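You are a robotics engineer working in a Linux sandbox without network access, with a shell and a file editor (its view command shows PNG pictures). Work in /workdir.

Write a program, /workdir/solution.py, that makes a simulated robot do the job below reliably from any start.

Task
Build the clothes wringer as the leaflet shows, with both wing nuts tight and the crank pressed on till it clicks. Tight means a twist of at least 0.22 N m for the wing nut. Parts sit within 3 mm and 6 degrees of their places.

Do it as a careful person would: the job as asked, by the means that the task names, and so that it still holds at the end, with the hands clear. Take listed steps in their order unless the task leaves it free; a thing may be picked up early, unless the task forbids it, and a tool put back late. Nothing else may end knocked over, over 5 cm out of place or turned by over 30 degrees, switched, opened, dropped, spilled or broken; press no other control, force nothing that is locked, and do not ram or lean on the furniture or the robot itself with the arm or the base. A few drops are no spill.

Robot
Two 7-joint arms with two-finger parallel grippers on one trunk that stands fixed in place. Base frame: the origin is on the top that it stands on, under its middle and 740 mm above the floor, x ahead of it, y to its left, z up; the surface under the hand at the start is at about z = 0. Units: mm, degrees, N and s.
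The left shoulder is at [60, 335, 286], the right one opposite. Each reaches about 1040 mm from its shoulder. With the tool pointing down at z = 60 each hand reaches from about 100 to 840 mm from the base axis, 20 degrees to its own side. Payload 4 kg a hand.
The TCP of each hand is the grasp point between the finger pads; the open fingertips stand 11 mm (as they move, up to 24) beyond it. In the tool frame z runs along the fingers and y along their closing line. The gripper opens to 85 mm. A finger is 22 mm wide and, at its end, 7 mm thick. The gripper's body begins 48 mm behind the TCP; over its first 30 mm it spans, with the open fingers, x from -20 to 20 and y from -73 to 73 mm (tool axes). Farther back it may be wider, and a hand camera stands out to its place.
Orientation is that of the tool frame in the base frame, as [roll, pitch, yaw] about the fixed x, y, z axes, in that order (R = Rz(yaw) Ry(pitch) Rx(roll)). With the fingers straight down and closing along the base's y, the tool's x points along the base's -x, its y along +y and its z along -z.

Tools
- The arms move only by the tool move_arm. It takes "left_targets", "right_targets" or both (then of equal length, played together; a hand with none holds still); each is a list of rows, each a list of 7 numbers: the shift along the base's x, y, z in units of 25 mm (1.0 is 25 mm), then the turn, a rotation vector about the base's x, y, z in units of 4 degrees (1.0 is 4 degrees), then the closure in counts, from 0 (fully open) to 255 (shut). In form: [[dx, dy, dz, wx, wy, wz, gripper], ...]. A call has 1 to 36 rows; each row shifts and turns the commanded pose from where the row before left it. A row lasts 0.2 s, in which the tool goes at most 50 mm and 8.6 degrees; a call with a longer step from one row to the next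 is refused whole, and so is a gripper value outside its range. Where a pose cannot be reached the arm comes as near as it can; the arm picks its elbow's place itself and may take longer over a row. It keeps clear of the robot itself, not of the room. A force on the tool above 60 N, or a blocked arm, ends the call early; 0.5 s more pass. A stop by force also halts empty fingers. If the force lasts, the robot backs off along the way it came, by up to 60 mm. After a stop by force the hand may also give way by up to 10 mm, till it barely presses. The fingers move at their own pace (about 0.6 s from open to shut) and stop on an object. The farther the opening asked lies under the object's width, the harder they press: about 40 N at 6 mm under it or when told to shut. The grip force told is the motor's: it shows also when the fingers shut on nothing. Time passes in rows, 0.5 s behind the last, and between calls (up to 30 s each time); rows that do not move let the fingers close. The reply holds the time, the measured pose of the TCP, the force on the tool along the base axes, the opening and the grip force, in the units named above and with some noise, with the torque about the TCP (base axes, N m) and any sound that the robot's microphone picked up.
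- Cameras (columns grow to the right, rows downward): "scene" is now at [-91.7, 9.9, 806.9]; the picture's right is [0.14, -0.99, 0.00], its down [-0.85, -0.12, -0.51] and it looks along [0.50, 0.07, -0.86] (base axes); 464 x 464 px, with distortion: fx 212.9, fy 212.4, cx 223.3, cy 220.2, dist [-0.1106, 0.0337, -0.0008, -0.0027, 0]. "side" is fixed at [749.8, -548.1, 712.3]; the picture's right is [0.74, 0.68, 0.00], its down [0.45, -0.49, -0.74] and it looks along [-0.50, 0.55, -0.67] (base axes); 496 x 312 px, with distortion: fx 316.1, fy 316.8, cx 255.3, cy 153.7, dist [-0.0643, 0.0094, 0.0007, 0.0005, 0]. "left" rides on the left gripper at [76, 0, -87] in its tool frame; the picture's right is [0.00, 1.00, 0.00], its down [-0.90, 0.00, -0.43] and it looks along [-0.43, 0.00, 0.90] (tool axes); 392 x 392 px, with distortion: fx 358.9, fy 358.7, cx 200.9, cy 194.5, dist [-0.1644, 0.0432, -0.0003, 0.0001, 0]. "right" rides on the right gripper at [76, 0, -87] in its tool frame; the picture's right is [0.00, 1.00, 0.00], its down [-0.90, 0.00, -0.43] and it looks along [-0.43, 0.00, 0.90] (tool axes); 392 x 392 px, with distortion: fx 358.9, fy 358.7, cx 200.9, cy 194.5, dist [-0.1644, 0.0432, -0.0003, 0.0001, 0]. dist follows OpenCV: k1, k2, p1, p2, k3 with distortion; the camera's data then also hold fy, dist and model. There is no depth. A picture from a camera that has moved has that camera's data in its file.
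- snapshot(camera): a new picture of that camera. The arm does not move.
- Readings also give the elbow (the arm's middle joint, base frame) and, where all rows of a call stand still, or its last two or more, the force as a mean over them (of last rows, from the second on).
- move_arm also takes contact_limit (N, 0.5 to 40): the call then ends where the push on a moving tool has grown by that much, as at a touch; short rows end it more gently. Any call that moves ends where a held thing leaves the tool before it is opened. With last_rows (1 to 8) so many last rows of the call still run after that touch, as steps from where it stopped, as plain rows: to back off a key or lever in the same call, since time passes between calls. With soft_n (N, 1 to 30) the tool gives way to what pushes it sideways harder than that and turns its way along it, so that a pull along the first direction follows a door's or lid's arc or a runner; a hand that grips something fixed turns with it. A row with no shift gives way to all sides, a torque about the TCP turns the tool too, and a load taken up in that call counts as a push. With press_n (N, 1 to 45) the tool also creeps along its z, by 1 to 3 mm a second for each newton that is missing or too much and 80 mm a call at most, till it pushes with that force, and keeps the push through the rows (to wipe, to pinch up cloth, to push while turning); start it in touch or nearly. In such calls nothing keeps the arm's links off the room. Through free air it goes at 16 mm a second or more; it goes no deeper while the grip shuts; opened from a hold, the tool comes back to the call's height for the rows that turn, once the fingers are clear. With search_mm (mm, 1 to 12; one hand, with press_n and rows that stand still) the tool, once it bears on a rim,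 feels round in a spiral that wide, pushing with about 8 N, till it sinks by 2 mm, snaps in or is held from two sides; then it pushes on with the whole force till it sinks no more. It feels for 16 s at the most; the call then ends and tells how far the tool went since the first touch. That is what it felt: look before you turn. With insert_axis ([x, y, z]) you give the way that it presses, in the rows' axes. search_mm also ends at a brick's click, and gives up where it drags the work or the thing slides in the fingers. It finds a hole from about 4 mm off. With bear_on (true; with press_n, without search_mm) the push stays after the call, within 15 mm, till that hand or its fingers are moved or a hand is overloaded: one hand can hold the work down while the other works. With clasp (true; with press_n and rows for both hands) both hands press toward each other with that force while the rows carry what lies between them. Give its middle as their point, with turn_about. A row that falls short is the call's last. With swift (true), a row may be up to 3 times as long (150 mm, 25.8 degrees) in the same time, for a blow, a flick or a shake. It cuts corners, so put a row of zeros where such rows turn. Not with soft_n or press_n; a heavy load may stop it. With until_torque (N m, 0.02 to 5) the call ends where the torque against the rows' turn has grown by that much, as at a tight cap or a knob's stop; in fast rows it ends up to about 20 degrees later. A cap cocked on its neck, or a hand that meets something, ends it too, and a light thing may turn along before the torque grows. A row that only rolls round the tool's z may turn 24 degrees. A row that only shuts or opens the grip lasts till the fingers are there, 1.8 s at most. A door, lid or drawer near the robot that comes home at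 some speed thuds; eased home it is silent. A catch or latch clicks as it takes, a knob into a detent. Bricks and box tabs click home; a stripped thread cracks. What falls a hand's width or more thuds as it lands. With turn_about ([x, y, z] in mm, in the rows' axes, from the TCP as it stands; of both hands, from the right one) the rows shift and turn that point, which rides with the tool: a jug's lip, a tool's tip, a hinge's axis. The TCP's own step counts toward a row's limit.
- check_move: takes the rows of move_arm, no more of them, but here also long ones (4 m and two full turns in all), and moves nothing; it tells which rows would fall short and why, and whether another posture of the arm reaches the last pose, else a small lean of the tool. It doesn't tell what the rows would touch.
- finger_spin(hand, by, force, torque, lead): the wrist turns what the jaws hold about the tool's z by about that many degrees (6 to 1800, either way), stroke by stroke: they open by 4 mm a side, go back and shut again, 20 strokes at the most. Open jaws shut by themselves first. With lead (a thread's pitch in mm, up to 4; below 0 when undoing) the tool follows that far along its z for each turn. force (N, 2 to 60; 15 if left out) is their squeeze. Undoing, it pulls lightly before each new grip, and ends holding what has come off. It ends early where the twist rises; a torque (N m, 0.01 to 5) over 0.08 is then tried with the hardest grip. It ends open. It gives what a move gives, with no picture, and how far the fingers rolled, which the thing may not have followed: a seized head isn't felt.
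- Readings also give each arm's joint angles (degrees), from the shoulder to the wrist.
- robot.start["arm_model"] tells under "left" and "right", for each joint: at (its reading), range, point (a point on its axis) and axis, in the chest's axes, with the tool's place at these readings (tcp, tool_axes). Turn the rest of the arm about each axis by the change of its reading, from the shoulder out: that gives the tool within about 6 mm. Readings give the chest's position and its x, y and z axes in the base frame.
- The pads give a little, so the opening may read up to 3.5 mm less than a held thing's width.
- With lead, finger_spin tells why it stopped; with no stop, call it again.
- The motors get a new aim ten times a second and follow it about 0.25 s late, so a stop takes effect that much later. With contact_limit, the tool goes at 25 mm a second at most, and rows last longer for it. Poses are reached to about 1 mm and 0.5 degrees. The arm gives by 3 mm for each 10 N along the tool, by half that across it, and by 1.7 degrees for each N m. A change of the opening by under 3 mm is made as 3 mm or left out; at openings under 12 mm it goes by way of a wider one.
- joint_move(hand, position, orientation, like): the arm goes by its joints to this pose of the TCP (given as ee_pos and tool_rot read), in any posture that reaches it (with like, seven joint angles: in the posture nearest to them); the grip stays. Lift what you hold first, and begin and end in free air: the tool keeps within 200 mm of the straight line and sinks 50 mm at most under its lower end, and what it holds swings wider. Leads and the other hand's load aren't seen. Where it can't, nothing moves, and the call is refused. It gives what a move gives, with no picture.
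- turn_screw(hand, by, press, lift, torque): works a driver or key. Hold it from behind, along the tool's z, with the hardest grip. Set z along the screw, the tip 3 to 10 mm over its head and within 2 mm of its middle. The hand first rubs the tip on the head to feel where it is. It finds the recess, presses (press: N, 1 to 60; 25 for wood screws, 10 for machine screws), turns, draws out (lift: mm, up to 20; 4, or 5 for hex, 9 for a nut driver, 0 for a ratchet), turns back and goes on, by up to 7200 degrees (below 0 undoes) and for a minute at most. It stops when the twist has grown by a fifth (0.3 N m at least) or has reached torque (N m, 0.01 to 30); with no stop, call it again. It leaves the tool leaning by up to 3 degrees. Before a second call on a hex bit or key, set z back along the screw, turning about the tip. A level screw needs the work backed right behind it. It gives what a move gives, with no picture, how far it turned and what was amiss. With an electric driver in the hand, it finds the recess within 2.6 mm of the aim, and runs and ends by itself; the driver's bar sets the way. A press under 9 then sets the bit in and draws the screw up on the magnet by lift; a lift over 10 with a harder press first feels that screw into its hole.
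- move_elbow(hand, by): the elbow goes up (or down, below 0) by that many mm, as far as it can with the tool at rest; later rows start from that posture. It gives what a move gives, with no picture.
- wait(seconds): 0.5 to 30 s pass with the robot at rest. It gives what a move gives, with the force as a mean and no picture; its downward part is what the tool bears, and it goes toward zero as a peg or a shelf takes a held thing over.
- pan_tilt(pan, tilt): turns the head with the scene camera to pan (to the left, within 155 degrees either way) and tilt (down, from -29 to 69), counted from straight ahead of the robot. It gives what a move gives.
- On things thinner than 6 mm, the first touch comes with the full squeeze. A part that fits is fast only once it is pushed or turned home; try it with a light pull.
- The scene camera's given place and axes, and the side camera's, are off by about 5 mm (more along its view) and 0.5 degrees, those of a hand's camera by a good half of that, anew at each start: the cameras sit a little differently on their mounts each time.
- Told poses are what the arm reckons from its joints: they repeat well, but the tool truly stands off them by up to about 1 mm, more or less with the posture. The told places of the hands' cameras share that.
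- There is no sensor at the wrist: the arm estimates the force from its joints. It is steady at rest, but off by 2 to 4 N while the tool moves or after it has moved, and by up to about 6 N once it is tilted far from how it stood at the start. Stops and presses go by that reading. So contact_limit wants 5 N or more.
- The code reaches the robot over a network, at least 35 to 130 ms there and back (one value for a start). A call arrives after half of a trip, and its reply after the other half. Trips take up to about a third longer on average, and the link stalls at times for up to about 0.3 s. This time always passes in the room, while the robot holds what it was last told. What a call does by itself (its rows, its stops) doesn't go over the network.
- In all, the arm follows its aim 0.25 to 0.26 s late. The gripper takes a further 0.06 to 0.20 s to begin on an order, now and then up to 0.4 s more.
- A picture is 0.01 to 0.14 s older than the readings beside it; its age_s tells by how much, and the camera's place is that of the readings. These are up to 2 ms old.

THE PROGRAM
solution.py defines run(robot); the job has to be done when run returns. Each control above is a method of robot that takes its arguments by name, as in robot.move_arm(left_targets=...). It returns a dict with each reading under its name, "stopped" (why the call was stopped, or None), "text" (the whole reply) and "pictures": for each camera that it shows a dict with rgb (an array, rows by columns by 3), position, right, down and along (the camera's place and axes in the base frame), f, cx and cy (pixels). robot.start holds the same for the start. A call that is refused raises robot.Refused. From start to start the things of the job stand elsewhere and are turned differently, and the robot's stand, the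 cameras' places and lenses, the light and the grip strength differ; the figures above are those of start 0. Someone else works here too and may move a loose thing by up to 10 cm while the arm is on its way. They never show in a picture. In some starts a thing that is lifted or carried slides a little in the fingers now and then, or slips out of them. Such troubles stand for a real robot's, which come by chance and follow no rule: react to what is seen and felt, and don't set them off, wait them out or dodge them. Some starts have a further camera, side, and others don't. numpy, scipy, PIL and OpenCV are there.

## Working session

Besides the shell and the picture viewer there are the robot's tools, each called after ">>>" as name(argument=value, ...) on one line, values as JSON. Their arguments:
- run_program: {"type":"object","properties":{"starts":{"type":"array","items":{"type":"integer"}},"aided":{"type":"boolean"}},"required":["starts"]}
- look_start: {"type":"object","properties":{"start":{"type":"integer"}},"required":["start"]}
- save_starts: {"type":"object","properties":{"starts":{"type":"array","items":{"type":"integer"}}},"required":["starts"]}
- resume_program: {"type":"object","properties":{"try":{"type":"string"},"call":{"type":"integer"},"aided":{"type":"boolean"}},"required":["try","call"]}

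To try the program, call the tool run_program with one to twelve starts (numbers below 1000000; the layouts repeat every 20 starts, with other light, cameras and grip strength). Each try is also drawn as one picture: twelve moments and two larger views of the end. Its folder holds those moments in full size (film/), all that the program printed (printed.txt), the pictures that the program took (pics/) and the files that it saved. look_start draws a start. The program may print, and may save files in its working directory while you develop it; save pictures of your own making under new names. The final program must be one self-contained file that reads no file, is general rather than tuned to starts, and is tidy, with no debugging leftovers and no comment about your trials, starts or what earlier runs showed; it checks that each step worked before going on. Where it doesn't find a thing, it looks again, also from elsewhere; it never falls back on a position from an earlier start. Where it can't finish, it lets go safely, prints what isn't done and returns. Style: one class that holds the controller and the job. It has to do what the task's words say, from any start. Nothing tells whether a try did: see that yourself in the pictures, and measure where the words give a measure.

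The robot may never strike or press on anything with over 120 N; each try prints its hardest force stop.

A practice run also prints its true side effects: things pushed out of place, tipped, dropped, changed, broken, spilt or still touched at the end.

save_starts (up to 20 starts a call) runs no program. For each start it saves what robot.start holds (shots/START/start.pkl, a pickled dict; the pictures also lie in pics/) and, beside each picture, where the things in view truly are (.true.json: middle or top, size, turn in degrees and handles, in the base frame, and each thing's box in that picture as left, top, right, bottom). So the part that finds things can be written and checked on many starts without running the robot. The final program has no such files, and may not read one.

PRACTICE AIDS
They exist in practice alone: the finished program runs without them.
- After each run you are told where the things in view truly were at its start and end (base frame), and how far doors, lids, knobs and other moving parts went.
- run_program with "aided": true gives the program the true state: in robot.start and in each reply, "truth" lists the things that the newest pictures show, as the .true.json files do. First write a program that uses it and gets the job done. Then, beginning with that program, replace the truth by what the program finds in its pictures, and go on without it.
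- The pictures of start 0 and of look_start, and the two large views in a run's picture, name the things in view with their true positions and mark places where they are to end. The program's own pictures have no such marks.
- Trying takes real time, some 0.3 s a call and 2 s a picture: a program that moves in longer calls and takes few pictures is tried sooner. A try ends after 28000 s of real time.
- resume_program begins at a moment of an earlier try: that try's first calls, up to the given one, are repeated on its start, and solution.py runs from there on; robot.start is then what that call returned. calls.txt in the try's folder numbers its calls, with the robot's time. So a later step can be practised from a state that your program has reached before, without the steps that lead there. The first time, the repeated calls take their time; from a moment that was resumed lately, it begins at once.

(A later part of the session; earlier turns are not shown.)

```bash
cd /workdir; cat src/2_parts.py
```

```text
# ---------------------------------------------------------------- the wringer's parts and the hand

HALF_TURN = turn(Z, 180)
DOWN = np.diag([-1.0, 1.0, -1.0, 1.0])
SIDE = {"left": 1, "right": -1}
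TRAVEL = 290.0
UPRIGHT, STUD_Y, FRAME_TOP, STUD_TOP = 95.0, 18.0, 165.8, 202.0
FLOORS = (3.0, 35.0, 70.0, 110.0, 146.0, 182.0)  # heights at which loose parts are looked for
LEVELS = np.array([0.0, 4.0, 11.5, 16.8, 182.0])  # table, tray, the frame's foot, drip pan, top bar
OUTLINE_POINTS = 233
ASKEW = 3.0  # the cost of putting a part down in a way that leaves it to be turned over


def frame_solids():
    cheek = slab(0, (88.4, 101.6), [(6.85, 11.5), (37.3, 11.5), (27.9, FRAME_TOP), (9.45, FRAME_TOP), (6.85, 160.8)])
    sill = box((88.4, 101.6), (-6.85, 6.85), (11.5, 44))
    stud = lathe(2, [(FRAME_TOP, 3.8), (STUD_TOP, 3.8)], (UPRIGHT, STUD_Y, 0))
    return [box((-122, 122), (-55, 55), (2, 11.5))] + mirrored([cheek, cheek * [1, -1, 1], sill, stud], [-1, -1, 1])


def pan_solids():
    walls = [slab(axis, (-half, half), [(inner, 0), (inner + 0.5, 0), (inner + 2.3, 3.5), (inner + 2.3, 22), (inner, 22)])
             for axis, half, inner in ((0, 70, 27), (1, 24.3, 72.8))]
    return [box((-72.8, 72.8), (-27, 27), (0, 2))] + mirrored(walls, [-1, -1, 1])


def block_solids(half):
    flange = box((8.15, 12.6), (-12.8, 12.8), (-half, half))
    return [box((-8.15, 8.15), (-6, 6), (-half, half))] + mirrored([flange], [-1, 1, 1])


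ROLLER = [lathe(0, [(-79.7, 18.5), (-78.2, 20), (78.2, 20), (79.7, 18.5)], sides=32)]
COLLAR = lathe(0, [(122.3, 9), (127.5, 9)])


def shaft(end):
    return lathe(0, [(-110, 5), (end, 5)])


def spring_solids():
    def leaf(a, b, half):
        return slab(1, (-half, half), [a, b, (b[0], b[1] + 3.5), (a[0], a[1] + 3.5)])
    arm = [leaf((18, 13.6), (50.5, 8.4), 13), leaf((50.5, 8.4), (84.8, 0.5), 13), leaf((84.8, 0), (106, 0), 5.6)]
    return [leaf((-18, 13.6), (18, 13.6), 13)] + mirrored(arm, [-1, 1, 1])


def bar_solids():
    hole_rims = lathe(2, [(-0.3, 4.65), (16.3, 4.65)], (UPRIGHT, STUD_Y, 0), 16)
    return [box((-110, 110), (-29, 29), (0, 16))] + mirrored([hole_rims], [-1, -1, 1])


def nut_solids():
    wing = slab(1, (-1.8, 1.8), [(7.2, 2.6), (11.5, 2.6), (19.5, 12.2), (19.9, 21.1), (12.9, 22.7), (7.2, 12)])
    bore_rim = lathe(2, [(11, 4.3), (12.3, 4.3)], sides=12)
    return [lathe(2, [(0, 9), (12, 9)]), bore_rim] + mirrored([wing], [-1, 1, 1])


def crank_solids():
    handle = lathe(0, [(25, 6.9), (32.3, 10.2), (63.8, 12.3), (70, 7.9)], (0, 0, -47.9))
    return [lathe(0, [(0, 11.85), (25, 11.85)]), box((16.2, 25), (-6.1, 6.1), (-54.2, -9)), handle]


def tip_reach(opening):
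    """How far the fingertips stand beyond the TCP."""
    return np.sqrt(57.15 ** 2 - (opening / 2 - 5.2) ** 2) - 32.4


def pad_solids(opening):
    tip = tip_reach(opening)
    outline = [(-10.9, tip - 37.3), (10.9, tip - 37.3), (10.9, tip - 3.3), (8.1, tip), (-8.1, tip), (-10.9, tip - 3.3)]
    return mirrored([slab(1, (opening / 2, opening / 2 + 6.6), outline)], [1, -1, 1])


def finger_solids(opening):
    tip, inner = tip_reach(opening), opening / 2
    links = np.vstack([box((-13.5, 13.5), (inner, inner + 14), [tip - 37]),
                       box((-20, 20), (inner, max(inner + 31, 62)), [-48])])
    return mirrored([box((-11, 11), (inner, inner + 7.5), (tip - 37, tip)), links], [1, -1, 1])


@cache
def hand_shape(opening):
    tip, inner = tip_reach(opening), opening / 2
    knuckle = np.array([min(63 + inner / 4, 68), -67 - inner / 2])
    links = slab(0, (-13.5, 13.5), [(inner, tip - 37), (inner + 14, tip - 37), (inner + 31.5, tip - 46), knuckle,
                                    knuckle - (4, 7), (inner, -60)])
    return make_shape(mirrored([finger_solids(opening)[0], links], [1, -1, 1]) + [
        box((-20, 20), (-42, 42), (-95, -42)), lathe(2, [(-90, 38), (-170, 46), (-350, 50)], sides=12),
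        box((-53, -30), (-25, 25), (-118, -78)), box((58, 102), (-25, 25), (-115, -80)),
        box((0, 84), (-45, 45), (-160, -110))], 6)


@cache
def finger_shape(opening):
    """The fingers with a margin, as they hide things from the hand's camera."""
    return make_shape([solid + np.sign(solid - solid.mean(0)) * [1, 0.5, 1] for solid in finger_solids(opening)], 50)


def gap(a, pose_a, b, pose_b):
    """About how far apart two shapes are, up to 30; negative where they overlap."""
    between = inv(pose_a) @ pose_b
    nearest = 30.0
    for shape, points in ((a, apply(between, b.point)), (b, apply(inv(between), a.point))):
        points = points[np.all((points > shape.corners.min(0) - 30) & (points < shape.corners.max(0) + 30), axis=1)]
        if len(points):
            nearest = min(nearest, -depth_in(shape.planes, points).max())
    return nearest


def grounded(shape, pose):
    """The pose raised or lowered till the shape touches the level z = 0."""
    return shift(z=-apply(pose, shape.corners)[:, 2].min()) @ pose


def make_rest(shape, body, up):
    """A way to lie on a level top, with points on and around the body for matching its outline."""
    pose = grounded(shape, turn(Rotation.align_vectors([Z], [up])[0].as_rotvec(degrees=True)))
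    corners = apply(pose, np.vstack(body))
    low, high = corners.min(0), corners.max(0)
    margin = 4 + 0.04 * norm(high - low)
    lattice = np.arange(OUTLINE_POINTS)[:, None] * [1, 144, 0] / OUTLINE_POINTS % 1
    spots = (low - margin + lattice * (high - low + 2 * margin)) * [1, 1, 0]
    columns = spots[:, None] + np.arange(high[2], 0, -1.0)[:, None] * Z
    filled = depth_in(shape.planes[:len(body)], apply(inv(pose), columns)) > -0.3
    points, on = columns[np.arange(OUTLINE_POINTS), filled.argmax(1)], filled.any(1)
    points[~on, 2] = np.median(points[on, 2])
    return SimpleNamespace(pose=pose, points=points, on=on, radius=norm((high - low)[:2]) / 2,
                           middle=points[on].mean(0))


def make_part(body, colours, ups=(Z,), trim=(), **edges):
    """A shape with the tints of its body (see tint), points inside the body, and the directions that can point up
    when it lies loose, the usual one first."""
    part = make_shape([*body, *trim], **edges)
    part.colours = np.array(colours)
    part.rests = [make_rest(part, body, up) for up in ups]
    part.radius = part.rests[0].radius
    points = np.random.default_rng(0).uniform(np.vstack(body).min(0), np.vstack(body).max(0), (4000, 3))
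    part.core = points[depth_in(part.planes[:len(body)], points) > 0.4][:200]
    return part


WOOD = np.array([(0.0, 0.0, 0.1), (0.05, -0.08, -0.4)])
PAPER = [(-0.14, 0.2, 0.25), (-0.14, 0.2, -0.2)]
GLARE = (-0.23, 0.29, 0.8)
GREEN = [(-0.42, 0.12, -0.25), (-0.27, 0.08, -0.5)]
BRASS = [(0.08, -0.47, -0.1), (0.0, -0.35, 0.45), (-0.17, -0.12, 0.75), (-0.21, 0.22, 0.8)]
PARTS = {
    "frame": make_part(frame_solids(), GREEN),
    "drip pan": make_part(pan_solids(), [(-0.18, 0.25, 0.0), (-0.18, 0.27, 0.55), GLARE], (Z, -Z, Y), rounded=Z),
    "bearing block": make_part(block_solids(11), BRASS, (Z, X, Y), spacing=1.5),
    "crank roller": make_part(ROLLER, [(-0.14, 0.13, 0.5), GLARE], trim=[shaft(146), COLLAR]),
    "top roller": make_part(ROLLER, [(0.42, 0.07, -0.3), (0.25, 0.1, 0.0)], trim=[shaft(110)]),
    "pressure block": make_part(block_solids(14), [(0.11, 0.07, -0.6), (0.05, 0.15, -0.25)], (Z, X, Y), spacing=1.5),
    "leaf spring": make_part(spring_solids(), [(-0.25, 0.38, -0.45), (-0.22, 0.33, 0.1)], (Z, -Z, Y)),
    "top bar": make_part(bar_solids(), [(0.16, -0.13, -0.05), (0.1, 0.03, 0.25), (-0.05, 0.16, 0.4), GLARE], (Z, -Z, Y)),
    "wing nut": make_part(nut_solids(), BRASS, (Z, (0.32, 0.95, 0), (-0.32, 0.95, 0), (0, 0.85, -0.53)), spacing=1.5),
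    "crank": make_part(crank_solids()[:2], GREEN, [(0.09, side, 0.055) for side in (1, -1)], crank_solids()[2:],
                       spacing=1.5),
}
FRAME, NUT, CRANK = PARTS["frame"], PARTS["wing nut"], PARTS["crank"]
STUD = make_shape([lathe(2, [(0, 3.8), (20, 3.8)])], 1.0)
SPIGOT = make_shape([COLLAR, lathe(0, [(127.5, 6), (144.8, 6), (146, 4.9)])], 1.0)
LEAFLET = make_shape([slab(1, (-215, 215), [(-5, 0), (192, 0), (134, 268)])], 10)
ROBOT = [(make_shape([box((-30, 45), (-30, 30), (0, 800))], 10), shift()),
         *[(make_shape([lathe(2, [(0, 48), (300, 48)], sides=12)], 10), shift(60, y)) for y in (335, -335)],
         (make_shape([box((-300, 900), (-900, 900), (-100, 0))], 200), shift())]


# ---------------------------------------------------------------- the steps of the leaflet

def make_holds(width, yaws, depth, offsets=(0,), leans=(10, 20, 0, -10, -20), squeeze=8, lying=shift(), cost=0.0):
    """Tool poses in a part's own frame, with the fingertips at a depth and at an offset toward the camera.
    A positive lean makes the camera look more steeply down. The first offset and lean are the best."""
    return [SimpleNamespace(
        tool=lying @ turn(Z, yaw) @ shift(-offset, 0, depth) @ DOWN @ turn(Y, lean) @ shift(z=-tip_reach(width)),
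        width=width, squeeze=squeeze, cost=cost + abs(offset - offsets[0]) / 150 + abs(lean - leans[0]) / 100)
        for yaw, offset, lean in product(yaws, offsets, leans)]


def make_pinches(width, at, across=Y, offsets=(0,), squeeze=8, cost=0.0):
    """Holds from all round, with the fingertips at a point and closing along a direction."""
    lying = shift(*at) @ turn(Rotation.align_vectors([across], [Y])[0].as_rotvec(degrees=True))
    return [hold for lean in range(-180, 180, 15)
            for hold in make_holds(width, ENDS, 0, offsets, [lean], squeeze, lying, cost)]


def block_pinches(half):
    return [hold for width, across in ((26, X), (26, Y), (2 * half, Z)) for hold in make_pinches(width, (0, 0, 0), across)]


def make_lies(name, rolls=(), pitches=(), upright=1):
    """Poses in which a part can be let go on a level top, each with a cost: upright, tilted so little that it
    settles upright, or, as the last choice, in another way that it can rest."""
    part = PARTS[name]
    tilts = [turn(axis, sign * angle) for axis, angles in ((X, rolls), (Y, pitches)) for angle in angles for sign in (1, -1)]
    return ([(0.0 if i < upright else ASKEW, rest.pose) for i, rest in enumerate(part.rests)]
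            + [(1.3 - tilt[2, 2], grounded(part, tilt)) for tilt in tilts])


def make_step(name, seat, holds, catch, turns=(shift(), HALF_TURN), lifts=(0,), axis=Z, guide=None,
              ways=(shift(),), play=(1.5, 1.5, 1.5, 1, 1, 1), proof=(0.5, 0.3)):
    """A part and its seat in the frame. It goes in along the axis with one of the turns, and the fit gets close at
    the distance catch. lifts are heights from which it may slide home by itself; guide is a (shape, place in the
    frame) to aim by. Once in, it is looked for at each of the ways from its seat, give or take the play;
    proof is the least share of its edges and of its colour that has to show."""
    return SimpleNamespace(name=name, part=PARTS[name], seat=seat, holds=holds, catch=catch, turns=turns,
                           lifts=lifts, axis=axis, guide=guide, ways=ways, play=play, proof=proof)


ENDS, SIDES = (0, 180), (90, 270)
AXLE = shift(z=72.7)
ROLLER_PLAY = 4.0
LENGTHWISE = (5, 1.5, 1.5, 1, 1, 1)
NUT_SEAT, NUT_THREAD, NUT_FORK = 182.0, 8.0, 22.0
ROLLER_HOLDS = make_holds(40, ENDS, -9, (20, 12, 4, -4, -12, -20, -28))
NUT_HOLDS = make_holds(40, SIDES, 5, leans=(0, 10, -10, 20, -20))
CRANK_HOLDS = [make_holds(9, [180 + side], -5, leans=[0], lying=shift(20.6, 0, -24.6) @ turn(X, side))[0]
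               for side in (90, -90)]
HANDLE, HANDLE_WIDTH = (56, 0, -47.9), 24
HANDLE_HOLDS = make_holds(HANDLE_WIDTH, ENDS, -5, leans=(0, -15, -30))
ROLLED_HOLDS = [hold for roll, depth in product(range(-45, 46, 15), (-9, -3))
                for hold in make_holds(40, ENDS, depth, (0, 20, -20, 40, -40), (0, 20, -20), lying=turn(X, roll))]
FACE_HOLDS = [hold for depth, aside, lean in ((3.5, 0, 0), (5.3, 5.5, 18), (5.3, -5.5, -18)) for up in (90, -90)
              for hold in make_holds(12, ENDS, depth, [aside], [lean], lying=shift(z=6) @ turn(X, up))]
HANDLING = {  # for a part that lies awkwardly: the holds to take it by, and the ways to put it down
    "drip pan": (make_pinches(58, (0, 0, 11), Y, (0, 30, -30, 58, -58), 3)
                 + [hold for y in (16, -16) for hold in make_pinches(22, (0, y, 11), Z, (0, 40, -40), 3)],
                 make_lies("drip pan", (25, 45, 60), (25, 45, 60))),
    "bearing block": (block_pinches(11), make_lies("bearing block", [20], [20]) + [(0.0, shift(z=11) @ turn(X, 180))]),
    "crank roller": (ROLLED_HOLDS, make_lies("crank roller", (15, 30, 45))),
    "top roller": (ROLLED_HOLDS, make_lies("top roller", (15, 30, 45))),
    "pressure block": (block_pinches(14), make_lies("pressure block", [20], [20]) + [(0.0, shift(z=14) @ turn(X, 180))]),
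    "leaf spring": ([hold for z in (5, 12.5) for hold in make_pinches(26, (0, 0, z), Y, (0, 30, -30, 60, -60))]
                    + make_pinches(4, (0, 0, 15.3), Z), make_lies("leaf spring", (20, 40), (25, 45, 60))),
    "top bar": (make_pinches(58, (0, 0, 8), Y, (0, 40, -40, 90, -90))
                + [hold for y in (12, -12) for hold in make_pinches(16, (0, y, 8), Z, (0, 40, -40))],
                make_lies("top bar", (25, 45, 60), (25, 45, 60))),
    "wing nut": (FACE_HOLDS + make_pinches(18, (0, 0, 5), cost=1) + make_pinches(40, (0, 0, 12), X, cost=2),
                 make_lies("wing nut", [37])),
    "crank": ([hold for roll in range(-60, 61, 30) for hold in make_pinches(24, (12, 0, 0), turn(X, roll)[:3, 2])]
              + make_pinches(22, (45, 0, -47.9), Z), make_lies("crank", upright=2)),
}
STEPS = [
    make_step("drip pan", shift(z=15), make_holds(58, ENDS, 10, range(12, -33, -4), squeeze=3), 5, play=LENGTHWISE),
    *[make_step("bearing block", shift(x, 0, 56), make_holds(26, SIDES, 2, (0, 4, -4)), 121, lifts=range(24, 90, 4))
      for x in (UPRIGHT, -UPRIGHT)],
    make_step("crank roller", AXLE, ROLLER_HOLDS, 17, [shift()], play=LENGTHWISE),
    make_step("top roller", shift(z=112.3), ROLLER_HOLDS, 59, play=LENGTHWISE),
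    *[make_step("pressure block", shift(x, 0, 131.5), make_holds(26, SIDES, 5, (0, 4, -4)), 49)
      for x in (UPRIGHT, -UPRIGHT)],
    make_step("leaf spring", shift(z=145.5), make_holds(26, ENDS, 5, (10, 0, -10)), 21, play=LENGTHWISE),
    make_step("top bar", shift(z=166), make_holds(58, ENDS, 5, (15, 5), (20, 10, 0, -10)), 36),
    *[make_step("wing nut", shift(*stud, NUT_SEAT + NUT_THREAD), NUT_HOLDS, 12, [turn(Z, a) for a in range(0, 360, 20)],
                guide=(STUD, shift(*stud, NUT_SEAT)), play=(0.5, 0.5, 2, 0.3, 0.3, 8),
                ways=[shift(z=z) @ turn(Z, a) for z in (-1, -6) for a in range(0, 180, 20)])
      for stud in ((UPRIGHT, STUD_Y), (-UPRIGHT, -STUD_Y))],
    make_step("crank", AXLE @ shift(128.2), CRANK_HOLDS, 18,
              [turn(X, side * roll) for roll in (60, 56, 52, 46, 40) for side in (1, -1)], axis=X,
              guide=(SPIGOT, AXLE), play=(2.5, 1.5, 0.3, 6, 6, 0.5), proof=(0.56, 0.05),
              ways=[turn(X, a) for a in range(-96, 97, 8)]),
]
POKES = [(0, 0), (1, 0), (-1, 0), (0, 1), (0, -1), (2, 0), (-2, 0), (1.2, 1.2), (-1.2, -1.2), (1.2, -1.2),
         (-1.2, 1.2), (0, 2), (0, -2), (3, 0), (-3, 0)]


@cache
def firm_holds(name):
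    """Those of a part's HANDLING holds in which both pads bear on it and the rest of the hand is clear of it."""
    def firm(hold):
        x, y, z = apply(inv(hold.tool), PARTS[name].point).T
        between = y[(abs(x) < 10) & (abs(z - tip_reach(hold.width) + 18) < 15)]
        return (len(between) and min(between.max(), -between.min()) > hold.width / 2 - 2.5
                and gap(hand_shape(hold.width + 11), hold.tool, PARTS[name], shift()) > 2.5)

    return list(filter(firm, HANDLING[name][0]))


def rough_holds(thing):
    """Holds from any direction on a part that is hemmed in; it turns between the pads as they shut."""
    part, holds = thing.part, []
    points, core = apply(thing.pose, part.point), apply(thing.pose, part.core)
    spots = [core[abs(part.core[:, 0] - x) < 20].mean(0) for x in ((0, 35, -35, 65, -65) if part.radius > 60 else [0])]
    for spot, yaw, lean, roll in product(spots, range(0, 360, 20), (0, 30, -30), (0, 15, -15)):
        tip = shift(*spot - 3 * Z) @ turn(Z, yaw) @ DOWN @ turn(Y, lean) @ turn(X, roll)
        x, y, _ = apply(inv(tip), points).T
        y = y[abs(x) < 12]
        width = round(np.ptp(y))
        if width < 73:
            tool = tip @ shift(0, y.min() + width / 2, -tip_reach(0.75 * width))
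            lowest = apply(tool, box((-9, 9), (-width / 2 - 7, width / 2 + 7), [tip_reach(0.75 * width)]))[:, 2].min()
            tool = shift(z=max(points[:, 2].min() + 1.5 - lowest, 0)) @ tool
            x, _, z = apply(inv(tool), core).T
            share = np.mean(z[abs(x) < 12] < tip_reach(width))
            if share > 0.25:
                holds.append(SimpleNamespace(tool=inv(thing.pose) @ tool, width=width, squeeze=width,
                                             cost=1 - share + width / 40 + norm(spot - thing.middle) / 60))
    return holds


# ---------------------------------------------------------------- the arms' reach

def lean_of(pose):
    """Rotation vector that leans a tool from pointing straight down to this pose."""
    axis = np.cross(-Z, pose[:3, 2])
    return axis / max(norm(axis), 1e-9) * np.degrees(np.arctan2(norm(axis), -pose[2, 2]))


def yaw_of(pose):
    return heading((turn(-lean_of(pose)) @ pose @ DOWN)[:3, 0])


def tool_at(point, yaw, lean=(0, 0, 0)):
    return shift(*point) @ turn(lean) @ turn(Z, yaw) @ DOWN


def overhead(point, yaw):
    """The tool pose at which the hand's camera is at the point and looks straight down."""
    return tool_at(point, yaw) @ turn(Y, 25) @ shift(-76, 0, 87)


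def wrist_from_shoulder(hand, pose):
    return apply(pose, [0, 0, -310]) - [60, 332 * SIDE[hand], 286]


def easy_yaw(hand, pose):
    """The yaw at which the last joint is near the middle of its range."""
    return heading(wrist_from_shoulder(hand, pose)) + 175 * SIDE[hand]


def strain(hand, pose):
    """How awkward a pose is for the arm: about 1 where a joint reaches its end or the arm nears the robot."""
    wrist = wrist_from_shoulder(hand, pose)
    span = norm(wrist)
    if not 250 < span < 705:
        return 10.0
    out = np.r_[wrist[:2], 0] / norm(wrist[:2])
    pitch = np.arcsin(wrist[2] / span) - np.arccos((span ** 2 + 314 ** 2 - 421 ** 2) / (2 * span * 314))
    bend = np.degrees(np.arccos((np.cos(pitch) * out + np.sin(pitch) * Z) @ pose[:3, 2]))
    roll = abs(wrap(yaw_of(pose) - easy_yaw(hand, pose)))
    shoulder = np.array([60, 332 * SIDE[hand]])
    to_mast = norm(shoulder + np.clip(-shoulder @ out[:2], 0, norm(wrist[:2])) * out[:2])
    to_body = max(min(to_mast, norm(wrist[:2] + [0, 2 * shoulder[1]]) - 35), 75)
    return (roll / 200) ** 6 + (bend / 115) ** 16 + (235 / span) ** 10 + (span / 720) ** 12 + (95 / to_body) ** 10


def effort(hand, pose):
    """How awkward it is to come down to a pose, and to work at its lean."""
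    if pose[2, 2] > -0.3:
        return 10.0
    raised = shift(z=max(TRAVEL - pose[2, 3], 0)) @ pose
    return strain(hand, pose) + 0.15 * min(strain(hand, raised), 3) + 0.6 * (1 + pose[2, 2])


def backed(tool, distance):
    """The tool moved up, as far as that slides its pads along what is between them."""
    way = Z - tool[2, 1] * tool[:3, 1]
    return shift(*distance * way / norm(way)) @ tool
```

```bash
cd /workdir; cat src/3_vis.py
```

```text
# ---------------------------------------------------------------- pictures and fitting shapes to them

MERIT = np.array([1.0, 0.6, 0.0])  # the weights of edges and of colour


def camera_of(picture):
    camera = np.eye(4)
    camera[:3] = np.c_[picture["right"], picture["down"], picture["along"], picture["position"]]
    return camera


def make_view(picture, tool, mount, opening, table):
    """A hand camera's picture, with the poses of the tool and the camera; table is the table's tint."""
    rgb = picture["rgb"].astype(np.float32)
    tone = cv2.GaussianBlur(rgb / 255, (0, 0), 0.7)
    view = SimpleNamespace(
        rgb=rgb, tool=tool, camera=tool @ mount, blockers=[(finger_shape(round(opening)), tool)],
        tint=tint(255 * tone) - table, likenesses={}, fingers=np.zeros(rgb.shape[:2], np.float32),
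        slopes=[cv2.Scharr(tone, cv2.CV_32F, *order, scale=1 / 32) for order in ((1, 0), (0, 1))],
        level=cv2.GaussianBlur(norm(tone), (0, 0), 3) + 0.25 * np.median(norm(tone)),
        focal=np.array([picture["f"], picture.get("fy", picture["f"])]),
        centre=np.array([picture["cx"], picture["cy"]]), dist=np.array(picture.get("dist", np.zeros(5)), float))
    for solid in finger_solids(opening):
        pixels = project(view, apply(tool, solid[:, None] * 0.5 + solid * 0.5).reshape(-1, 3))
        cv2.fillConvexPoly(view.fingers, cv2.convexHull(pixels.astype(np.int32)), 1.0)
    return view


def project(view, points, camera=None):
    """Pixels of base-frame points; points outside the field of view land far outside the picture."""
    local = apply(inv(view.camera if camera is None else camera), points)
    flat = local[..., :2] / np.maximum(local[..., 2:], 1.0)
    x, y = flat[..., 0], flat[..., 1]
    k1, k2, p1, p2, k3 = view.dist
    r2 = np.minimum(x * x + y * y, 1.2)
    bent = flat * (1 + r2 * (k1 + r2 * (k2 + r2 * k3)))[..., None]
    bent += np.stack([2 * p1 * x * y + p2 * (r2 + 2 * x * x), p1 * (r2 + 2 * y * y) + 2 * p2 * x * y], -1)
    return np.clip(bent * view.focal + view.centre, -3000, 3000)


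def at_height(view, pixels, z):
    """Where the rays of these pixels meet the level z."""
    matrix = np.array([[view.focal[0], 0, view.centre[0]], [0, view.focal[1], view.centre[1]], [0, 0, 1]])
    flat = cv2.undistortPoints(np.array(pixels, float).reshape(-1, 1, 2), matrix, view.dist)[:, 0]
    rays = np.c_[flat, np.ones(len(flat))] @ view.camera[:3, :3].T
    return view.camera[:3, 3] + rays * (z - view.camera[2, 3]) / np.minimum(rays[:, 2:], -0.05)


def in_picture(view, pixels, margin=3):
    return np.all((pixels > margin) & (pixels < np.array(view.rgb.shape[1::-1]) - 1 - margin), axis=-1)


def sample(image, pixels):
    pixels = pixels.astype(np.float32)
    return cv2.remap(image, pixels[..., 0], pixels[..., 1], cv2.INTER_LINEAR, borderMode=cv2.BORDER_REPLICATE)


def hidden(shape, pose, points, eye):
    """Which of the base-frame points the shape hides from the eye."""
    back = inv(pose)
    points, eye = apply(back, points), apply(back, eye)
    result = np.zeros(len(points), bool)
    for planes in shape.planes:
        near = points @ planes[:, :3].T + planes[:, 3] + 0.15
        rise = planes[:, :3] @ eye + planes[:, 3] + 0.15 - near
        cross = -near / np.where(np.abs(rise) < 1e-9, 1e-9, rise)
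        result |= np.where(rise < 0, cross, 0).max(1).clip(0) < np.where(rise >= 0, cross, 1).min(1).clip(None, 1)
    return result


def in_sight(view, points, others):
    """Which of the points are in the picture and hidden neither by the fingers nor by the other things."""
    seen = in_picture(view, project(view, points))
    for shape, pose in [*view.blockers, *others]:
        seen[seen] = ~hidden(shape, pose, points[seen], view.camera[:3, 3])
    return seen


def seen_edges(view, shape, pose, others=()):
    """Edge points of the shape that the view shows: own-frame points, their pixels and normals in the picture."""
    sight = apply(inv(pose), view.camera[:3, 3]) - shape.point
    front_a, front_b = (sight * shape.face_a).sum(1) > 0, (sight * shape.face_b).sum(1) > 0
    index = np.flatnonzero((front_a != front_b) | (front_a & shape.sharp))
    index = index[in_sight(view, apply(pose, shape.point[index]), [(shape, pose), *others])]
    points = shape.point[index]
    pixels = project(view, apply(pose, points))
    along = project(view, apply(pose, points + shape.tangent[index])) - pixels
    keep = norm(along) > 0.25 * view.focal[0] / norm(sight[index])
    return points[keep], pixels[keep], (along[:, ::-1] * [1, -1] / norm(along)[:, None].clip(1e-6))[keep]


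def edge_strength(view, pixels, normals):
    """Colour change across the given normals, less the change along the edge."""
    right, down = (sample(slope, pixels) for slope in view.slopes)
    nx, ny = normals[..., :1], normals[..., 1:]
    return (norm(right * nx + down * ny) - 0.7 * norm(down * nx - right * ny)).clip(0)


def nearest_edges(view, pixels, normals, reach):
    """Distance along each normal to the picture's best edge within reach, and a weight for it."""
    steps = np.arange(-reach - 1, reach + 1.01, 0.5)
    strength = edge_strength(view, pixels[:, None] + steps[:, None] * normals[:, None], normals[:, None])
    strength /= sample(view.level, pixels[:, None])
    before, middle, after = strength[:, :-2], strength[:, 1:-1], strength[:, 2:]
    merit = np.where((middle >= before) & (middle > after), middle / (middle + 0.02), 0)
    best = (merit * np.exp(-0.5 * (steps[1:-1] / (0.8 * reach)) ** 2)).argmax(1)
    before, middle, after, merit = (a[np.arange(len(best)), best] for a in (before, middle, after, merit))
    fraction = 0.5 * (before - after) / np.minimum(before - 2 * middle + after, -1e-6)
    return steps[1:-1][best] + 0.5 * fraction.clip(-1, 1), merit ** 2


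def fit(scene, slack, start=None, reaches=(8, 6, 4, 3, 2, 2)):
    """Finds the numbers for which scene(numbers), a list of (view, camera pose, shape, pose, other things),
    lies on the pictures' edges. slack is how far each number may be from zero."""
    slack = np.array(slack, float)
    numbers = np.zeros(len(slack)) if start is None else np.array(start, float)
    for reach in reaches:
        marks = []
        for view, camera, shape, pose, others in scene(numbers):
            view.camera = camera
            points, pixels, normals = seen_edges(view, shape, pose, others)
            offset, weight = nearest_edges(view, pixels, normals, reach) if len(points) else (np.zeros(0),) * 2
            marks.append((points, pixels + offset[:, None] * normals, normals, weight))

        def misses(values):
            return np.concatenate([((project(view, apply(pose, points), camera) - found) * normals).sum(1)
                                   for (view, camera, _, pose, _), (points, found, normals, _)
                                   in zip(scene(values), marks)])

        weight = np.concatenate([mark[3] for mark in marks])
        miss = misses(numbers)
        slope = np.stack([(misses(numbers + 0.01 * unit) - miss) / 0.01 for unit in np.eye(len(slack))], 1)
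        step = np.zeros(len(slack))
        for _ in range(5):
            trust = 0.25 * weight / (1 + ((miss + slope @ step) / (0.3 * reach)) ** 2)
            step = -np.linalg.solve(slope.T @ (slope * trust[:, None]) + np.diag(slack ** -2.0),
                                    slope.T @ (miss * trust) + numbers / slack ** 2)
        numbers = numbers + step
    return numbers


def edge_hits(view, shape, pose, others):
    """For each of the shape's visible edge points, whether it lies on an edge of the picture."""
    _, pixels, normals = seen_edges(view, shape, pose, others)
    offset, weight = nearest_edges(view, pixels, normals, 2) if len(pixels) else (np.zeros(0),) * 2
    return (np.abs(offset) < 1.2) & (weight > 0.15)


def agreement(view, shape, pose, others=()):
    """Share of the shape's visible edges that the picture shows."""
    hits = edge_hits(view, shape, pose, others)
    return hits.sum() / max(len(hits), 16)


def tint(rgb):
    """Logarithms of red over green, of blue over green and of green."""
    red, green, blue = np.moveaxis(np.log(rgb + 4), -1, 0)
    return np.stack([red - green, blue - green, green], -1)


def nearness(tints, anchors):
    return np.max([np.exp(-0.5 * (((tints - anchor) / (0.06, 0.08, 0.35)) ** 2).sum(-1)) for anchor in anchors], axis=0)


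def commonest_tint(rgb):
    tints = tint(cv2.GaussianBlur(rgb.astype(np.float32), (0, 0), 1.5)).reshape(-1, 3)
    commonest = np.median(tints, axis=0)
    for _ in range(10):
        commonest = np.average(tints, axis=0, weights=nearness(tints, [commonest]))
    return commonest


def likeness(view, colours):
    """For each pixel, how surely it has one of these tints, which are counted from the table's."""
    if id(colours) not in view.likenesses:
        wanted = nearness(view.tint, colours)
        share = wanted / (wanted + nearness(view.tint, WOOD) + 0.03)
        view.likenesses[id(colours)] = (share * (view.fingers < 0.5)).astype(np.float32)
    return view.likenesses[id(colours)]


def evidence(views, part, pose, others):
    """The shares of the part's visible edges and of its colour that the pictures show at this pose, and the number
    of these edge points."""
    core = apply(pose, part.core)
    hits = np.concatenate([edge_hits(view, part, pose, others) for view in views])
    tints = np.concatenate([sample(likeness(view, part.colours), project(view, core[None]))[0, in_sight(view, core, others)]
                            for view in views])
    return np.array([hits.sum() / max(len(hits), 30), tints.sum() / max(len(tints), 20), max(len(hits), 30)])


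def outline_match(view, like, rest, points):
    """How well the likeness fills the outline and stays out of its surroundings; points are rows of rest.points."""
    pixels = project(view, points)
    seen = in_picture(view, pixels) & (sample(view.fingers, pixels) < 0.5)
    value = sample(like, pixels) * seen
    on, off = rest.on, ~rest.on
    return (value[:, on].sum(1) / np.maximum(seen[:, on].sum(1), 0.8 * on.sum())
            - 0.7 * value[:, off].sum(1) / np.maximum(seen[:, off].sum(1), 1))


def refine(views, shape, pose, slack, others=(), reaches=(8, 6, 4, 3, 2, 2)):
    """The pose near the given one that fits the pictures best."""
    return about(pose, fit(lambda n: [(v, v.camera, shape, about(pose, n), others) for v in views], slack, reaches=reaches))


def best_pose(views, part, starts, slack, others, twins=()):
    """The pose near any of the starts that the pictures bear out best. Given several pictures, the best poses are
    also shaken out of any false fit, and tried with the twins, turns that leave the outline much the same."""
    def polished(start):
        pose = start @ nudge(fit(lambda n: [(v, v.camera, part, start @ nudge(n), others) for v in views], slack))
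        edges, colour, count = evidence(views, part, pose, others)
        return (edges - 0.5) * count / usual + MERIT[1] * colour + 0.06 * (pose[2, :3] @ part.rests[0].pose[2, :3] > 0.9), pose

    usual = evidence(views, part, starts[0], others)[2]
    rng, ranking = np.random.default_rng(0), [polished(start) for start in starts]
    for _ in range(3 if len(views) > 1 else 0):
        ranking = sorted(ranking, key=lambda entry: -entry[0])[:4]
        ranking += [polished(pose @ change) for _, pose in ranking
                    for change in [*twins, *map(nudge, rng.normal(0, slack, (4, 6)))]]
    return max(ranking, key=lambda entry: entry[0])[1]


def make_thing(name, pose, odd=False):
    """A loose part; odd means that it leans on something or can roll."""
    part = PARTS[name]
    return SimpleNamespace(name=name, part=part, pose=pose, odd=odd, middle=apply(pose, part.core.mean(0)),
                           rest=max(part.rests, key=lambda rest: rest.pose[2, :3] @ pose[2, :3]))


def tilt_slack(thing):
    return 120 / thing.part.radius if thing.odd or thing.part is CRANK else 0.2


def settled(thing):
    """The thing's pose without any tilt that the way it rests does not allow."""
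    if thing.odd:
        return thing.pose
    yaw = heading((thing.pose @ inv(thing.rest.pose))[:3, 0])
    return shift(*thing.pose[:3, 3]) @ turn(Z, yaw) @ shift(*-thing.rest.pose[:3, 3]) @ thing.rest.pose


def relocate(views, thing, others, moves=((0, 0, 0),), sink=1.0):
    """Renews a loose thing's pose, trying it at each of the moves; gives how well the last picture agrees.
    A small thing's height shows poorly, so it is drawn toward the nearest floor."""
    tilt = tilt_slack(thing)
    poses = [refine(views, thing.part, shift(*move) @ settled(thing), [3, 3, sink, tilt, tilt, 4], others) for move in moves]
    thing.pose = max(poses, key=lambda pose: sum(agreement(view, thing.part, pose, others) for view in views))
    if len(views) > 1 and thing.part.radius < 30:
        errors = LEVELS - apply(thing.pose, thing.part.corners)[:, 2].min()
        weights, sight = np.exp(-errors ** 2 / 2), (views[-1].camera - thing.pose)[:3, 3]
        thing.pose = shift(*sight / sight[2] * 0.8 * (errors @ weights) / (weights.sum() + 0.02)) @ thing.pose
    return agreement(views[-1], thing.part, thing.pose, others)


def guesses(view, like, rest, pixel, floor):
    """The poses near a pixel at which the outline matches best: for each fitting turn one, or a row of three."""
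    centre = at_height(view, [pixel], floor + rest.middle[2])[0]
    steps = np.linspace(-1, 1, 5 if rest.radius < 60 else 9) * (2 + 0.15 * rest.radius)
    shifts = np.array([centre + (a, b, 0) for a in steps for b in steps])
    yaws = np.linspace(0, 360, int(24 + 0.4 * rest.radius) // 2 * 2, endpoint=False)
    turned = [turn(Z, yaw) @ shift(*-rest.middle) for yaw in yaws]
    points = np.array([apply(t, rest.points) for t in turned])[:, None] + shifts[:, None]
    match = outline_match(view, like, rest, points.reshape(-1, OUTLINE_POINTS, 3)).reshape(len(yaws), -1)
    best = match.max(1)
    peaks = np.flatnonzero((best >= np.roll(best, 1)) & (best > np.roll(best, -1)))
    return [(best[i], shift(*shifts[match[i].argmax()]) @ turned[i] @ rest.pose @ shift(along), rest)
            for i in peaks[np.argsort(-best[peaks])][:5] for along in ((0,) if rest.radius < 60 else (0, -8, 8))]


def search(view, name, others, floor, near=None):
    """Sightings of a part that lies loose at about this height, anywhere or near a point; the others are known."""
    part = PARTS[name]
    like = likeness(view, part.colours).copy()
    for pixels in (project(view, apply(pose, shape.point)) for shape, pose in others if shape is LEAFLET):
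        if in_picture(view, pixels).any():
            cv2.fillConvexPoly(like, cv2.convexHull(pixels[norm(pixels) < 3000].astype(np.int32)), 0.0)
    size = 0.55 * part.radius * view.focal[0] / max(view.camera[2, 3] - floor, 100)
    mass = cv2.GaussianBlur(cv2.resize(like, None, fx=0.5, fy=0.5, interpolation=cv2.INTER_AREA), (0, 0), size / 2)
    rows, columns = np.nonzero((mass == cv2.dilate(mass, np.ones((9, 9)))) & (mass > 0.05))
    pixels = 2 * np.c_[columns, rows][np.argsort(-mass[rows, columns])] + 0.5
    if len(pixels):
        points = at_height(view, pixels, floor + 17)
        close = near is None or norm((points - near)[:, :2]) < 35 + 0.4 * part.radius
        pixels = pixels[in_sight(view, points, others) & close]
    sightings = []
    for pixel in pixels[:10]:
        options = [guess for rest in part.rests for guess in guesses(view, like, rest, pixel, floor)]
        for match, pose, rest in options:
            if match > max(0.2, *(0.6 * option[0] for option in options)):
                thing = make_thing(name, refine([view], part, pose, [4, 4, 1, 0.3, 0.3, 8], reaches=(6, 4, 3, 2, 2)))
                points = apply(thing.pose @ inv(rest.pose), rest.points)
                match = agreement(view, part, thing.pose, others) + 0.6 * outline_match(view, like, rest, points[None])[0]
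                shown = in_sight(view, points[rest.on], others).mean()
                thing.score = match * min(shown + 0.15, 1) + 0.1 * (len(part.rests) > 1 and rest is part.rests[0])
                sightings.append(thing)
    return sorted(sightings, key=lambda sighting: -sighting.score)


def triangulated(views, eye, thing):
    """A sighting moved along the line from the eye, and a long one pitched, till its outline fits all the views."""
    sight = (eye - thing.middle) / norm(eye - thing.middle)
    pitches = (0, 6, -6, 14, -14, 24, -24, 36, -36) if thing.part.radius > 60 else (0,)
    poses = [shift(*thing.middle + distance * sight) @ turn(level(thing.pose)[:3, 1], pitch) @ shift(*-thing.middle) @ thing.pose
             for pitch in pitches for distance in range(-24, 25, 3)]
    points = np.array([apply(pose @ inv(thing.rest.pose), thing.rest.points) for pose in poses])
    return poses[np.argmax(sum(outline_match(view, likeness(view, thing.part.colours), thing.rest, points) for view in views))]


def righted(name, pose):
    """Of the poses at which the part looks the same, the most upright."""
    twins = range(0, 360, 1) if "roller" in name else (0, 180) if "block" in name else (0,)
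    return max((pose @ turn(X, roll) for roll in twins), key=lambda twin: twin[2, 2])


def locate(views, name, others, floors, near):
    """The loose part near a point, however it lies, from pictures taken from several sides; None if it is not there."""
    part, starts = PARTS[name], []
    for view, floor in product(views, floors):
        for thing in search(view, name, others, floor, near)[:8]:
            starts += [thing.pose, triangulated(views, view.camera[:3, 3], thing)]
    starts = sorted(starts, key=lambda pose: -evidence(views, part, pose, others) @ MERIT)[:30]
    if not starts:
        return None
    tilt, flip = 3 + 200 / part.radius, shift(z=np.ptp(part.corners[:, 2]) + 2 * part.corners[:, 2].min()) @ turn(X, 180)
    pose = best_pose(views, part, starts, [2 + part.radius / 40, 2, 2, tilt, tilt / 1.5, tilt / 1.5], others, [flip])
    thing = make_thing(name, righted(name, pose))
    thing.shown = evidence(views, part, pose, others)  #DEV
    askew = norm(apply(settled(thing), part.corners) - apply(thing.pose, part.corners)).max()
    thing.odd = askew > 1.8 or part is NUT and thing.rest is not part.rests[0]
    shown = evidence(views, part, pose, others)
    return thing if shown @ MERIT > 0.8 and shown[2] > 0.25 * evidence(views, part, pose, ())[2] else None


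def track_frame(views, frame, built):
    """The pose of the frame, which stood at this one and may have been pushed; built lists its (part, place)s."""
    def fitted(pose):
        return [(part, pose @ place) for part, place in built]

    def match(view, pose):
        points = apply(frame, FRAME.core)
        bare = ~np.any([hidden(*other, points, view.camera[:3, 3]) for other in fitted(frame)] + [points[:, 2] < 0], axis=0)
        pixels = project(view, apply(pose, FRAME.core[bare]) + shifts[:, None])
        seen = in_picture(view, pixels) & (sample(view.fingers, pixels) < 0.5)
        return ((sample(likeness(view, FRAME.colours), pixels) - 0.4) * seen).sum(1)

    shifts, starts = np.array(list(product(range(-114, 115, 6), range(-114, 115, 6), [0]))), []
    for turned in (frame @ turn(Z, yaw) for yaw in range(-32, 33, 4)):
        matches = sum(match(view, turned) for view in views)
        starts.append((matches.max(), shift(*shifts[matches.argmax()]) @ turned))
    starts = [frame] + [start for _, start in sorted(starts, key=lambda entry: -entry[0])[:3]]
    poses = [refine(views, FRAME, start, [4, 4, 0.01, 0.01, 0.01, 3], fitted(start)) for start in starts]
    shown = [evidence(views, FRAME, pose, fitted(pose))[0] for pose in poses]
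    return poses[np.argmax(shown)] if max(shown) > 0.45 else None


def find_leaflet(views):
    """The leaflet's stand as a list of one obstacle: a wide pale face whose foot is turned to the robot."""
    grid = np.stack(np.meshgrid(np.arange(100, 700, 4.0), np.arange(-700, 700, 4.0), 0, indexing="ij"), -1)[:, :, 0]
    pale = np.full(grid.shape[:2], np.nan, np.float32)
    for view in views:
        pixels = project(view, grid)
        seen = in_picture(view, pixels) & (sample(view.fingers, pixels) < 0.5)
        pale[seen] = np.fmax(pale, sample(likeness(view, PAPER), pixels))[seen]
    band = cv2.blur(np.nan_to_num(pale, nan=0.4), (105, 5))
    rise = band[5:] - 0.7 * band[:-5]
    row, column = np.unravel_index(rise.argmax(), rise.shape)
    return [(LEAFLET, shift(*grid[row + 2, column]))] if rise.max() > 0.5 else []


def in_hand(view, part, held, others=()):
    """The part's pose in the tool's frame, near the given one: it can sink and tip between the pads."""
    axes = shift(z=15) @ turn(Y, np.degrees(np.arctan2(-view.tool[2, 0], -view.tool[2, 2])))

    def moved(six):
        return axes @ nudge(six) @ inv(axes) @ held
    return moved(fit(lambda six: [(view, view.camera, part, view.tool @ moved(six), others)], [0.8, 0.3, 3, 0.3, 2, 0.4],
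                     reaches=(12, 10, 8, 6, 4, 3, 2, 2)))
```

```bash
cd /workdir; cat dev/t_hang2.py; cat dev/ed.py; cat dev/mont.py; ls runs/036_start315 | head -30; cat runs/036_start315/printed.txt | head -30; sed -n 600,760p runs/036_start315/calls.txt | cut -c1-150 | grep -n snapshot | head -60; ls runs/036_start315/pics | sed -n 1,400p | tr '\n' ' ' | cut -c1-3000
```

```text
import sys; A=sys.argv[1:]; sys.path.insert(0,'/workdir/dev')
exec(open('/workdir/dev/lib.py').read())
from PIL import Image
FINE=(5,4,3,2,2)
E={l.split(':')[0]:[list(map(float,r.split())) for r in l.split(':')[1].split(';')] for l in open('dev/e036.txt')}
def pic(f):
    d=json.load(open(f[:-3]+'json')); d['rgb']=np.array(Image.open(f).convert('RGB')); return d
s=A[0]; D=f'runs/036_start{s}/pics/'
fs=sorted([f for f in glob.glob(D+'*.png') if not f.split('/')[-1].startswith('000')],key=lambda f:int(f.split('/')[-1].split('_')[0]))
hand=fs[-1].split('_')[-1][:-4]; own=[f for f in fs if hand in f]
table=commonest_tint(pic(own[0])['rgb'])
e=E[s]; F=shift(e[0][0],e[0][1],0)@turn(Z,e[0][2])
if apply(inv(F),e[-1][:3])[0]<0: F=F@HALF_TURN
def view(f,m=NOMINAL):
    p=pic(f); return make_view(p,camera_of(p)@inv(NOMINAL),m,85,table)
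cal=[view(f) for f in fs[5:11] if hand in f]; pads=make_shape(pad_solids(85.2)); bare=[SimpleNamespace(**{**vars(v),'blockers':[]}) for v in cal]
un=lambda n:(NOMINAL@nudge(n[3:]),about(F,[*n[:2],0,0,0,n[2]]))
sc=lambda n:[(v,v.tool@un(n)[0],FRAME,un(n)[1],()) for v in cal]+[(v,v.tool@un(n)[0],pads,v.tool,()) for v in bare]
M,F0=un(fit(sc,[6,6,3,2,2.5,3.5,.2,.2,.2],reaches=(20,16,12,8,6,4,3,2,2)))
step=STEPS[-1]; built=[(t.part,t.seat) for t in STEPS[:-1]]
seat=apply(F,step.seat[:3,3]+[20,0,-20]); out=[]
for f in own[-int(A[1]):]:
    v=view(f,M); l=apply(inv(v.camera),seat); out.append((f,v,abs(l[:2]).max()<25 and l[2]<380))
i=0
while i<len(out)-2:
    if all(o[2] for o in out[i:i+3]):
        vs=[o[1] for o in out[i:i+3]]; others=[(p,F0@q) for p,q in built]
        F0=refine(vs,FRAME,F0,[2,2,.5,.03,.03,1],others); others=[(FRAME,F0)]+[(p,F0@q) for p,q in built]
        p=best_pose(vs,CRANK,np.array([F0@step.seat@turn(X,a) for a in range(-96,97,8)]),step.play,others)
        print(s,out[i][0].split('/')[-1],six_of(inv(F0@step.seat)@p),evidence(vs,CRANK,p,others),six_of(inv(F)@F0)[[0,1,5]],flush=True); i+=3
    else: i+=1
P='/workdir/src/2_parts.py'; V='/workdir/src/3_vis.py'; C='/workdir/src/4_ctl.py'; G='/workdir/src/1_geo.py'
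def sub(f,a,b):
    s=open(f).read(); assert s.count(a)==1,(a,s.count(a)); open(f,'w').write(s.replace(a,b))
def between(f,a,b,new):
    s=open(f).read(); assert s.count(a)==1,(a,s.count(a)); i=s.index(a); j=s.index(b,i+1); open(f,'w').write(s[:i]+new+s[j:])
import sys,pickle,numpy as np,cv2,json
from PIL import Image
def load(f):
    if f.endswith('.pkl'): return pickle.load(open(f,'rb'))[0]['rgb']
    return np.array(Image.open(f).convert('RGB'))
def mont(fs,cols,scale=1,rot=False,out='/tmp/m.png',label=True):
    ims=[]
    for f in fs:
        im=load(f) if isinstance(f,str) else f
        if rot: im=im[::-1,::-1]
        im=cv2.resize(im,None,fx=scale,fy=scale,interpolation=cv2.INTER_CUBIC if scale>=1 else cv2.INTER_AREA)
        if label and isinstance(f,str): cv2.putText(im,f.split('/')[-1][:-4],(3,14),0,0.5,(255,255,0),1)
        ims.append(im)
    h=max(i.shape[0] for i in ims); w=max(i.shape[1] for i in ims)
    rows=(len(ims)+cols-1)//cols
    W=np.zeros((rows*h,cols*w,3),np.uint8)
    for k,im in enumerate(ims): W[(k//cols)*h:(k//cols)*h+im.shape[0],(k%cols)*w:(k%cols)*w+im.shape[1]]=im
    Image.fromarray(W).save(out)
if __name__=='__main__':
    a=sys.argv
    mont(a[5:],int(a[2]),float(a[3]),a[4]=='r',a[1])
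calls.txt
film
film.png
pics
printed.txt
solution.py
drip pan: it is no longer where it was
drip pan: it slipped out of the fingers
leaf spring: it does not lie so that it can be fitted
The wringer is built.
11:610 1270.3 s snapshot
13:612 1272.5 s snapshot
15:614 1274.6 s snapshot
20:619 1300.9 s snapshot
24:623 1305.6 s snapshot
27:626 1311.3 s snapshot
34:633 1325.1 s snapshot
42:641 1340.1 s snapshot
46:645 1344.3 s snapshot
48:647 1346.3 s snapshot
53:652 1373.4 s snapshot
57:656 1377.9 s snapshot
60:659 1383.1 s snapshot
67:666 1393.8 s snapshot
75:674 1408.0 s snapshot
77:676 1410.3 s snapshot
79:678 1413.2 s snapshot
84:683 1440.7 s snapshot
88:687 1445.2 s snapshot
91:690 1450.5 s snapshot
98:697 1461.3 s snapshot
109:708 1480.5 s snapshot
113:712 1484.6 s snapshot
117:716 1488.8 s snapshot
125:724 1499.6 s snapshot
129:728 1503.8 s snapshot
138:737 1524.0 s snapshot
142:741 1527.8 s snapshot
146:745 1531.8 s snapshot
150:749 1540.3 s snapshot
152:751 1542.3 s snapshot
154:753 1545.1 s snapshot
159:758 1572.7 s snapshot
000_left.json 000_left.png 000_right.json 000_right.png 000_scene.json 000_scene.png 000_side.json 000_side.png 012_left.json 012_left.png 016_left.json 016_left.png 026_right.json 026_right.png 031_right.json 031_right.png 036_right.json 036_right.png 041_right.json 041_right.png 046_right.json 046_right.png 051_right.json 051_right.png 061_left.json 061_left.png 066_left.json 066_left.png 071_left.json 071_left.png 074_left.json 074_left.png 076_left.json 076_left.png 078_left.json 078_left.png 088_right.json 088_right.png 092_right.json 092_right.png 1039_left.json 1039_left.png 103_right.json 103_right.png 1044_left.json 1044_left.png 1049_left.json 1049_left.png 1051_left.json 1051_left.png 1055_left.json 1055_left.png 1058_left.json 1058_left.png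 1067_left.json 1067_left.png 107_right.json 107_right.png 1080_left.json 1080_left.png 1082_left.json 1082_left.png 1084_left.json 1084_left.png 1092_right.json 1092_right.png 1096_right.json 1096_right.png 1099_right.json 1099_right.png 1106_right.json 1106_right.png 1109_right.json 1109_right.png 1113_right.json 1113_right.png 1117_right.json 1117_right.png 1121_right.json 1121_right.png 1125_right.json 1125_right.png 1129_right.json 1129_right.png 112_right.json 112_right.png 1134_right.json 1134_right.png 1138_right.json 1138_right.png 1142_right.json 1142_right.png 1146_right.json 1146_right.png 1150_right.json 1150_right.png 1154_right.json 1154_right.png 1158_right.json 1158_right.png 1162_right.json 1162_right.png 1170_right.json 1170_right.png 1172_right.json 1172_right.png 1174_right.json 1174_right.png 1176_right.json 1176_right.png 121_left.json 121_left.png 1245_right.json 1245_right.png 1250_right.json 1250_right.png 1255_right.json 1255_right.png 125_left.json 125_left.png 1260_right.json 1260_right.png 1264_right.json 1264_right.png 1267_right.json 1267_right.png 1275_right.json 1275_right.png 1279_right.json 1279_right.png 1297_right.json 1297_right.png 1299_right.json 1299_right.png 1304_right.json 1304_right.png 1326_right.json 1326_right.png 1328_right.json 1328_right.png 1333_right.json 1333_right.png 134_right.json 134_right.png 137_right.json 137_right.png 139_right.json 139_right.png 148_left.json 148_left.png 150_left.json 150_left.png 152_left.json 152_left.png 161_right.json 161_right.png 166_right.json 166_right.png 169_right.json 169_right.png 178_right.json 178_right.png 190_right.json 190_right.png 194_right.json 194_right.png 198_right.json 198_right.png 207_left.json 207_left.png 211_left.json 211_left.png 220_right.json 220_right.png 222_right.json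 222_right.png 224_right.json 224_right.png 233_left.json 233_left.png 235_left.json 235_left.png 237_left.json 237_left.png 240_left.json 240_left.png 244_left.json 244_left.png 247_left.json 247_left.png 254_left.json 254_left.png 259_left.json 259_left.png 263_left.json 263_left.png 267_left.json 267_left.png 271_left.json 271_left.png 280_left.json 280_left.png 282_left.json 282_left.png 284_left.json 284_left.png 293
```

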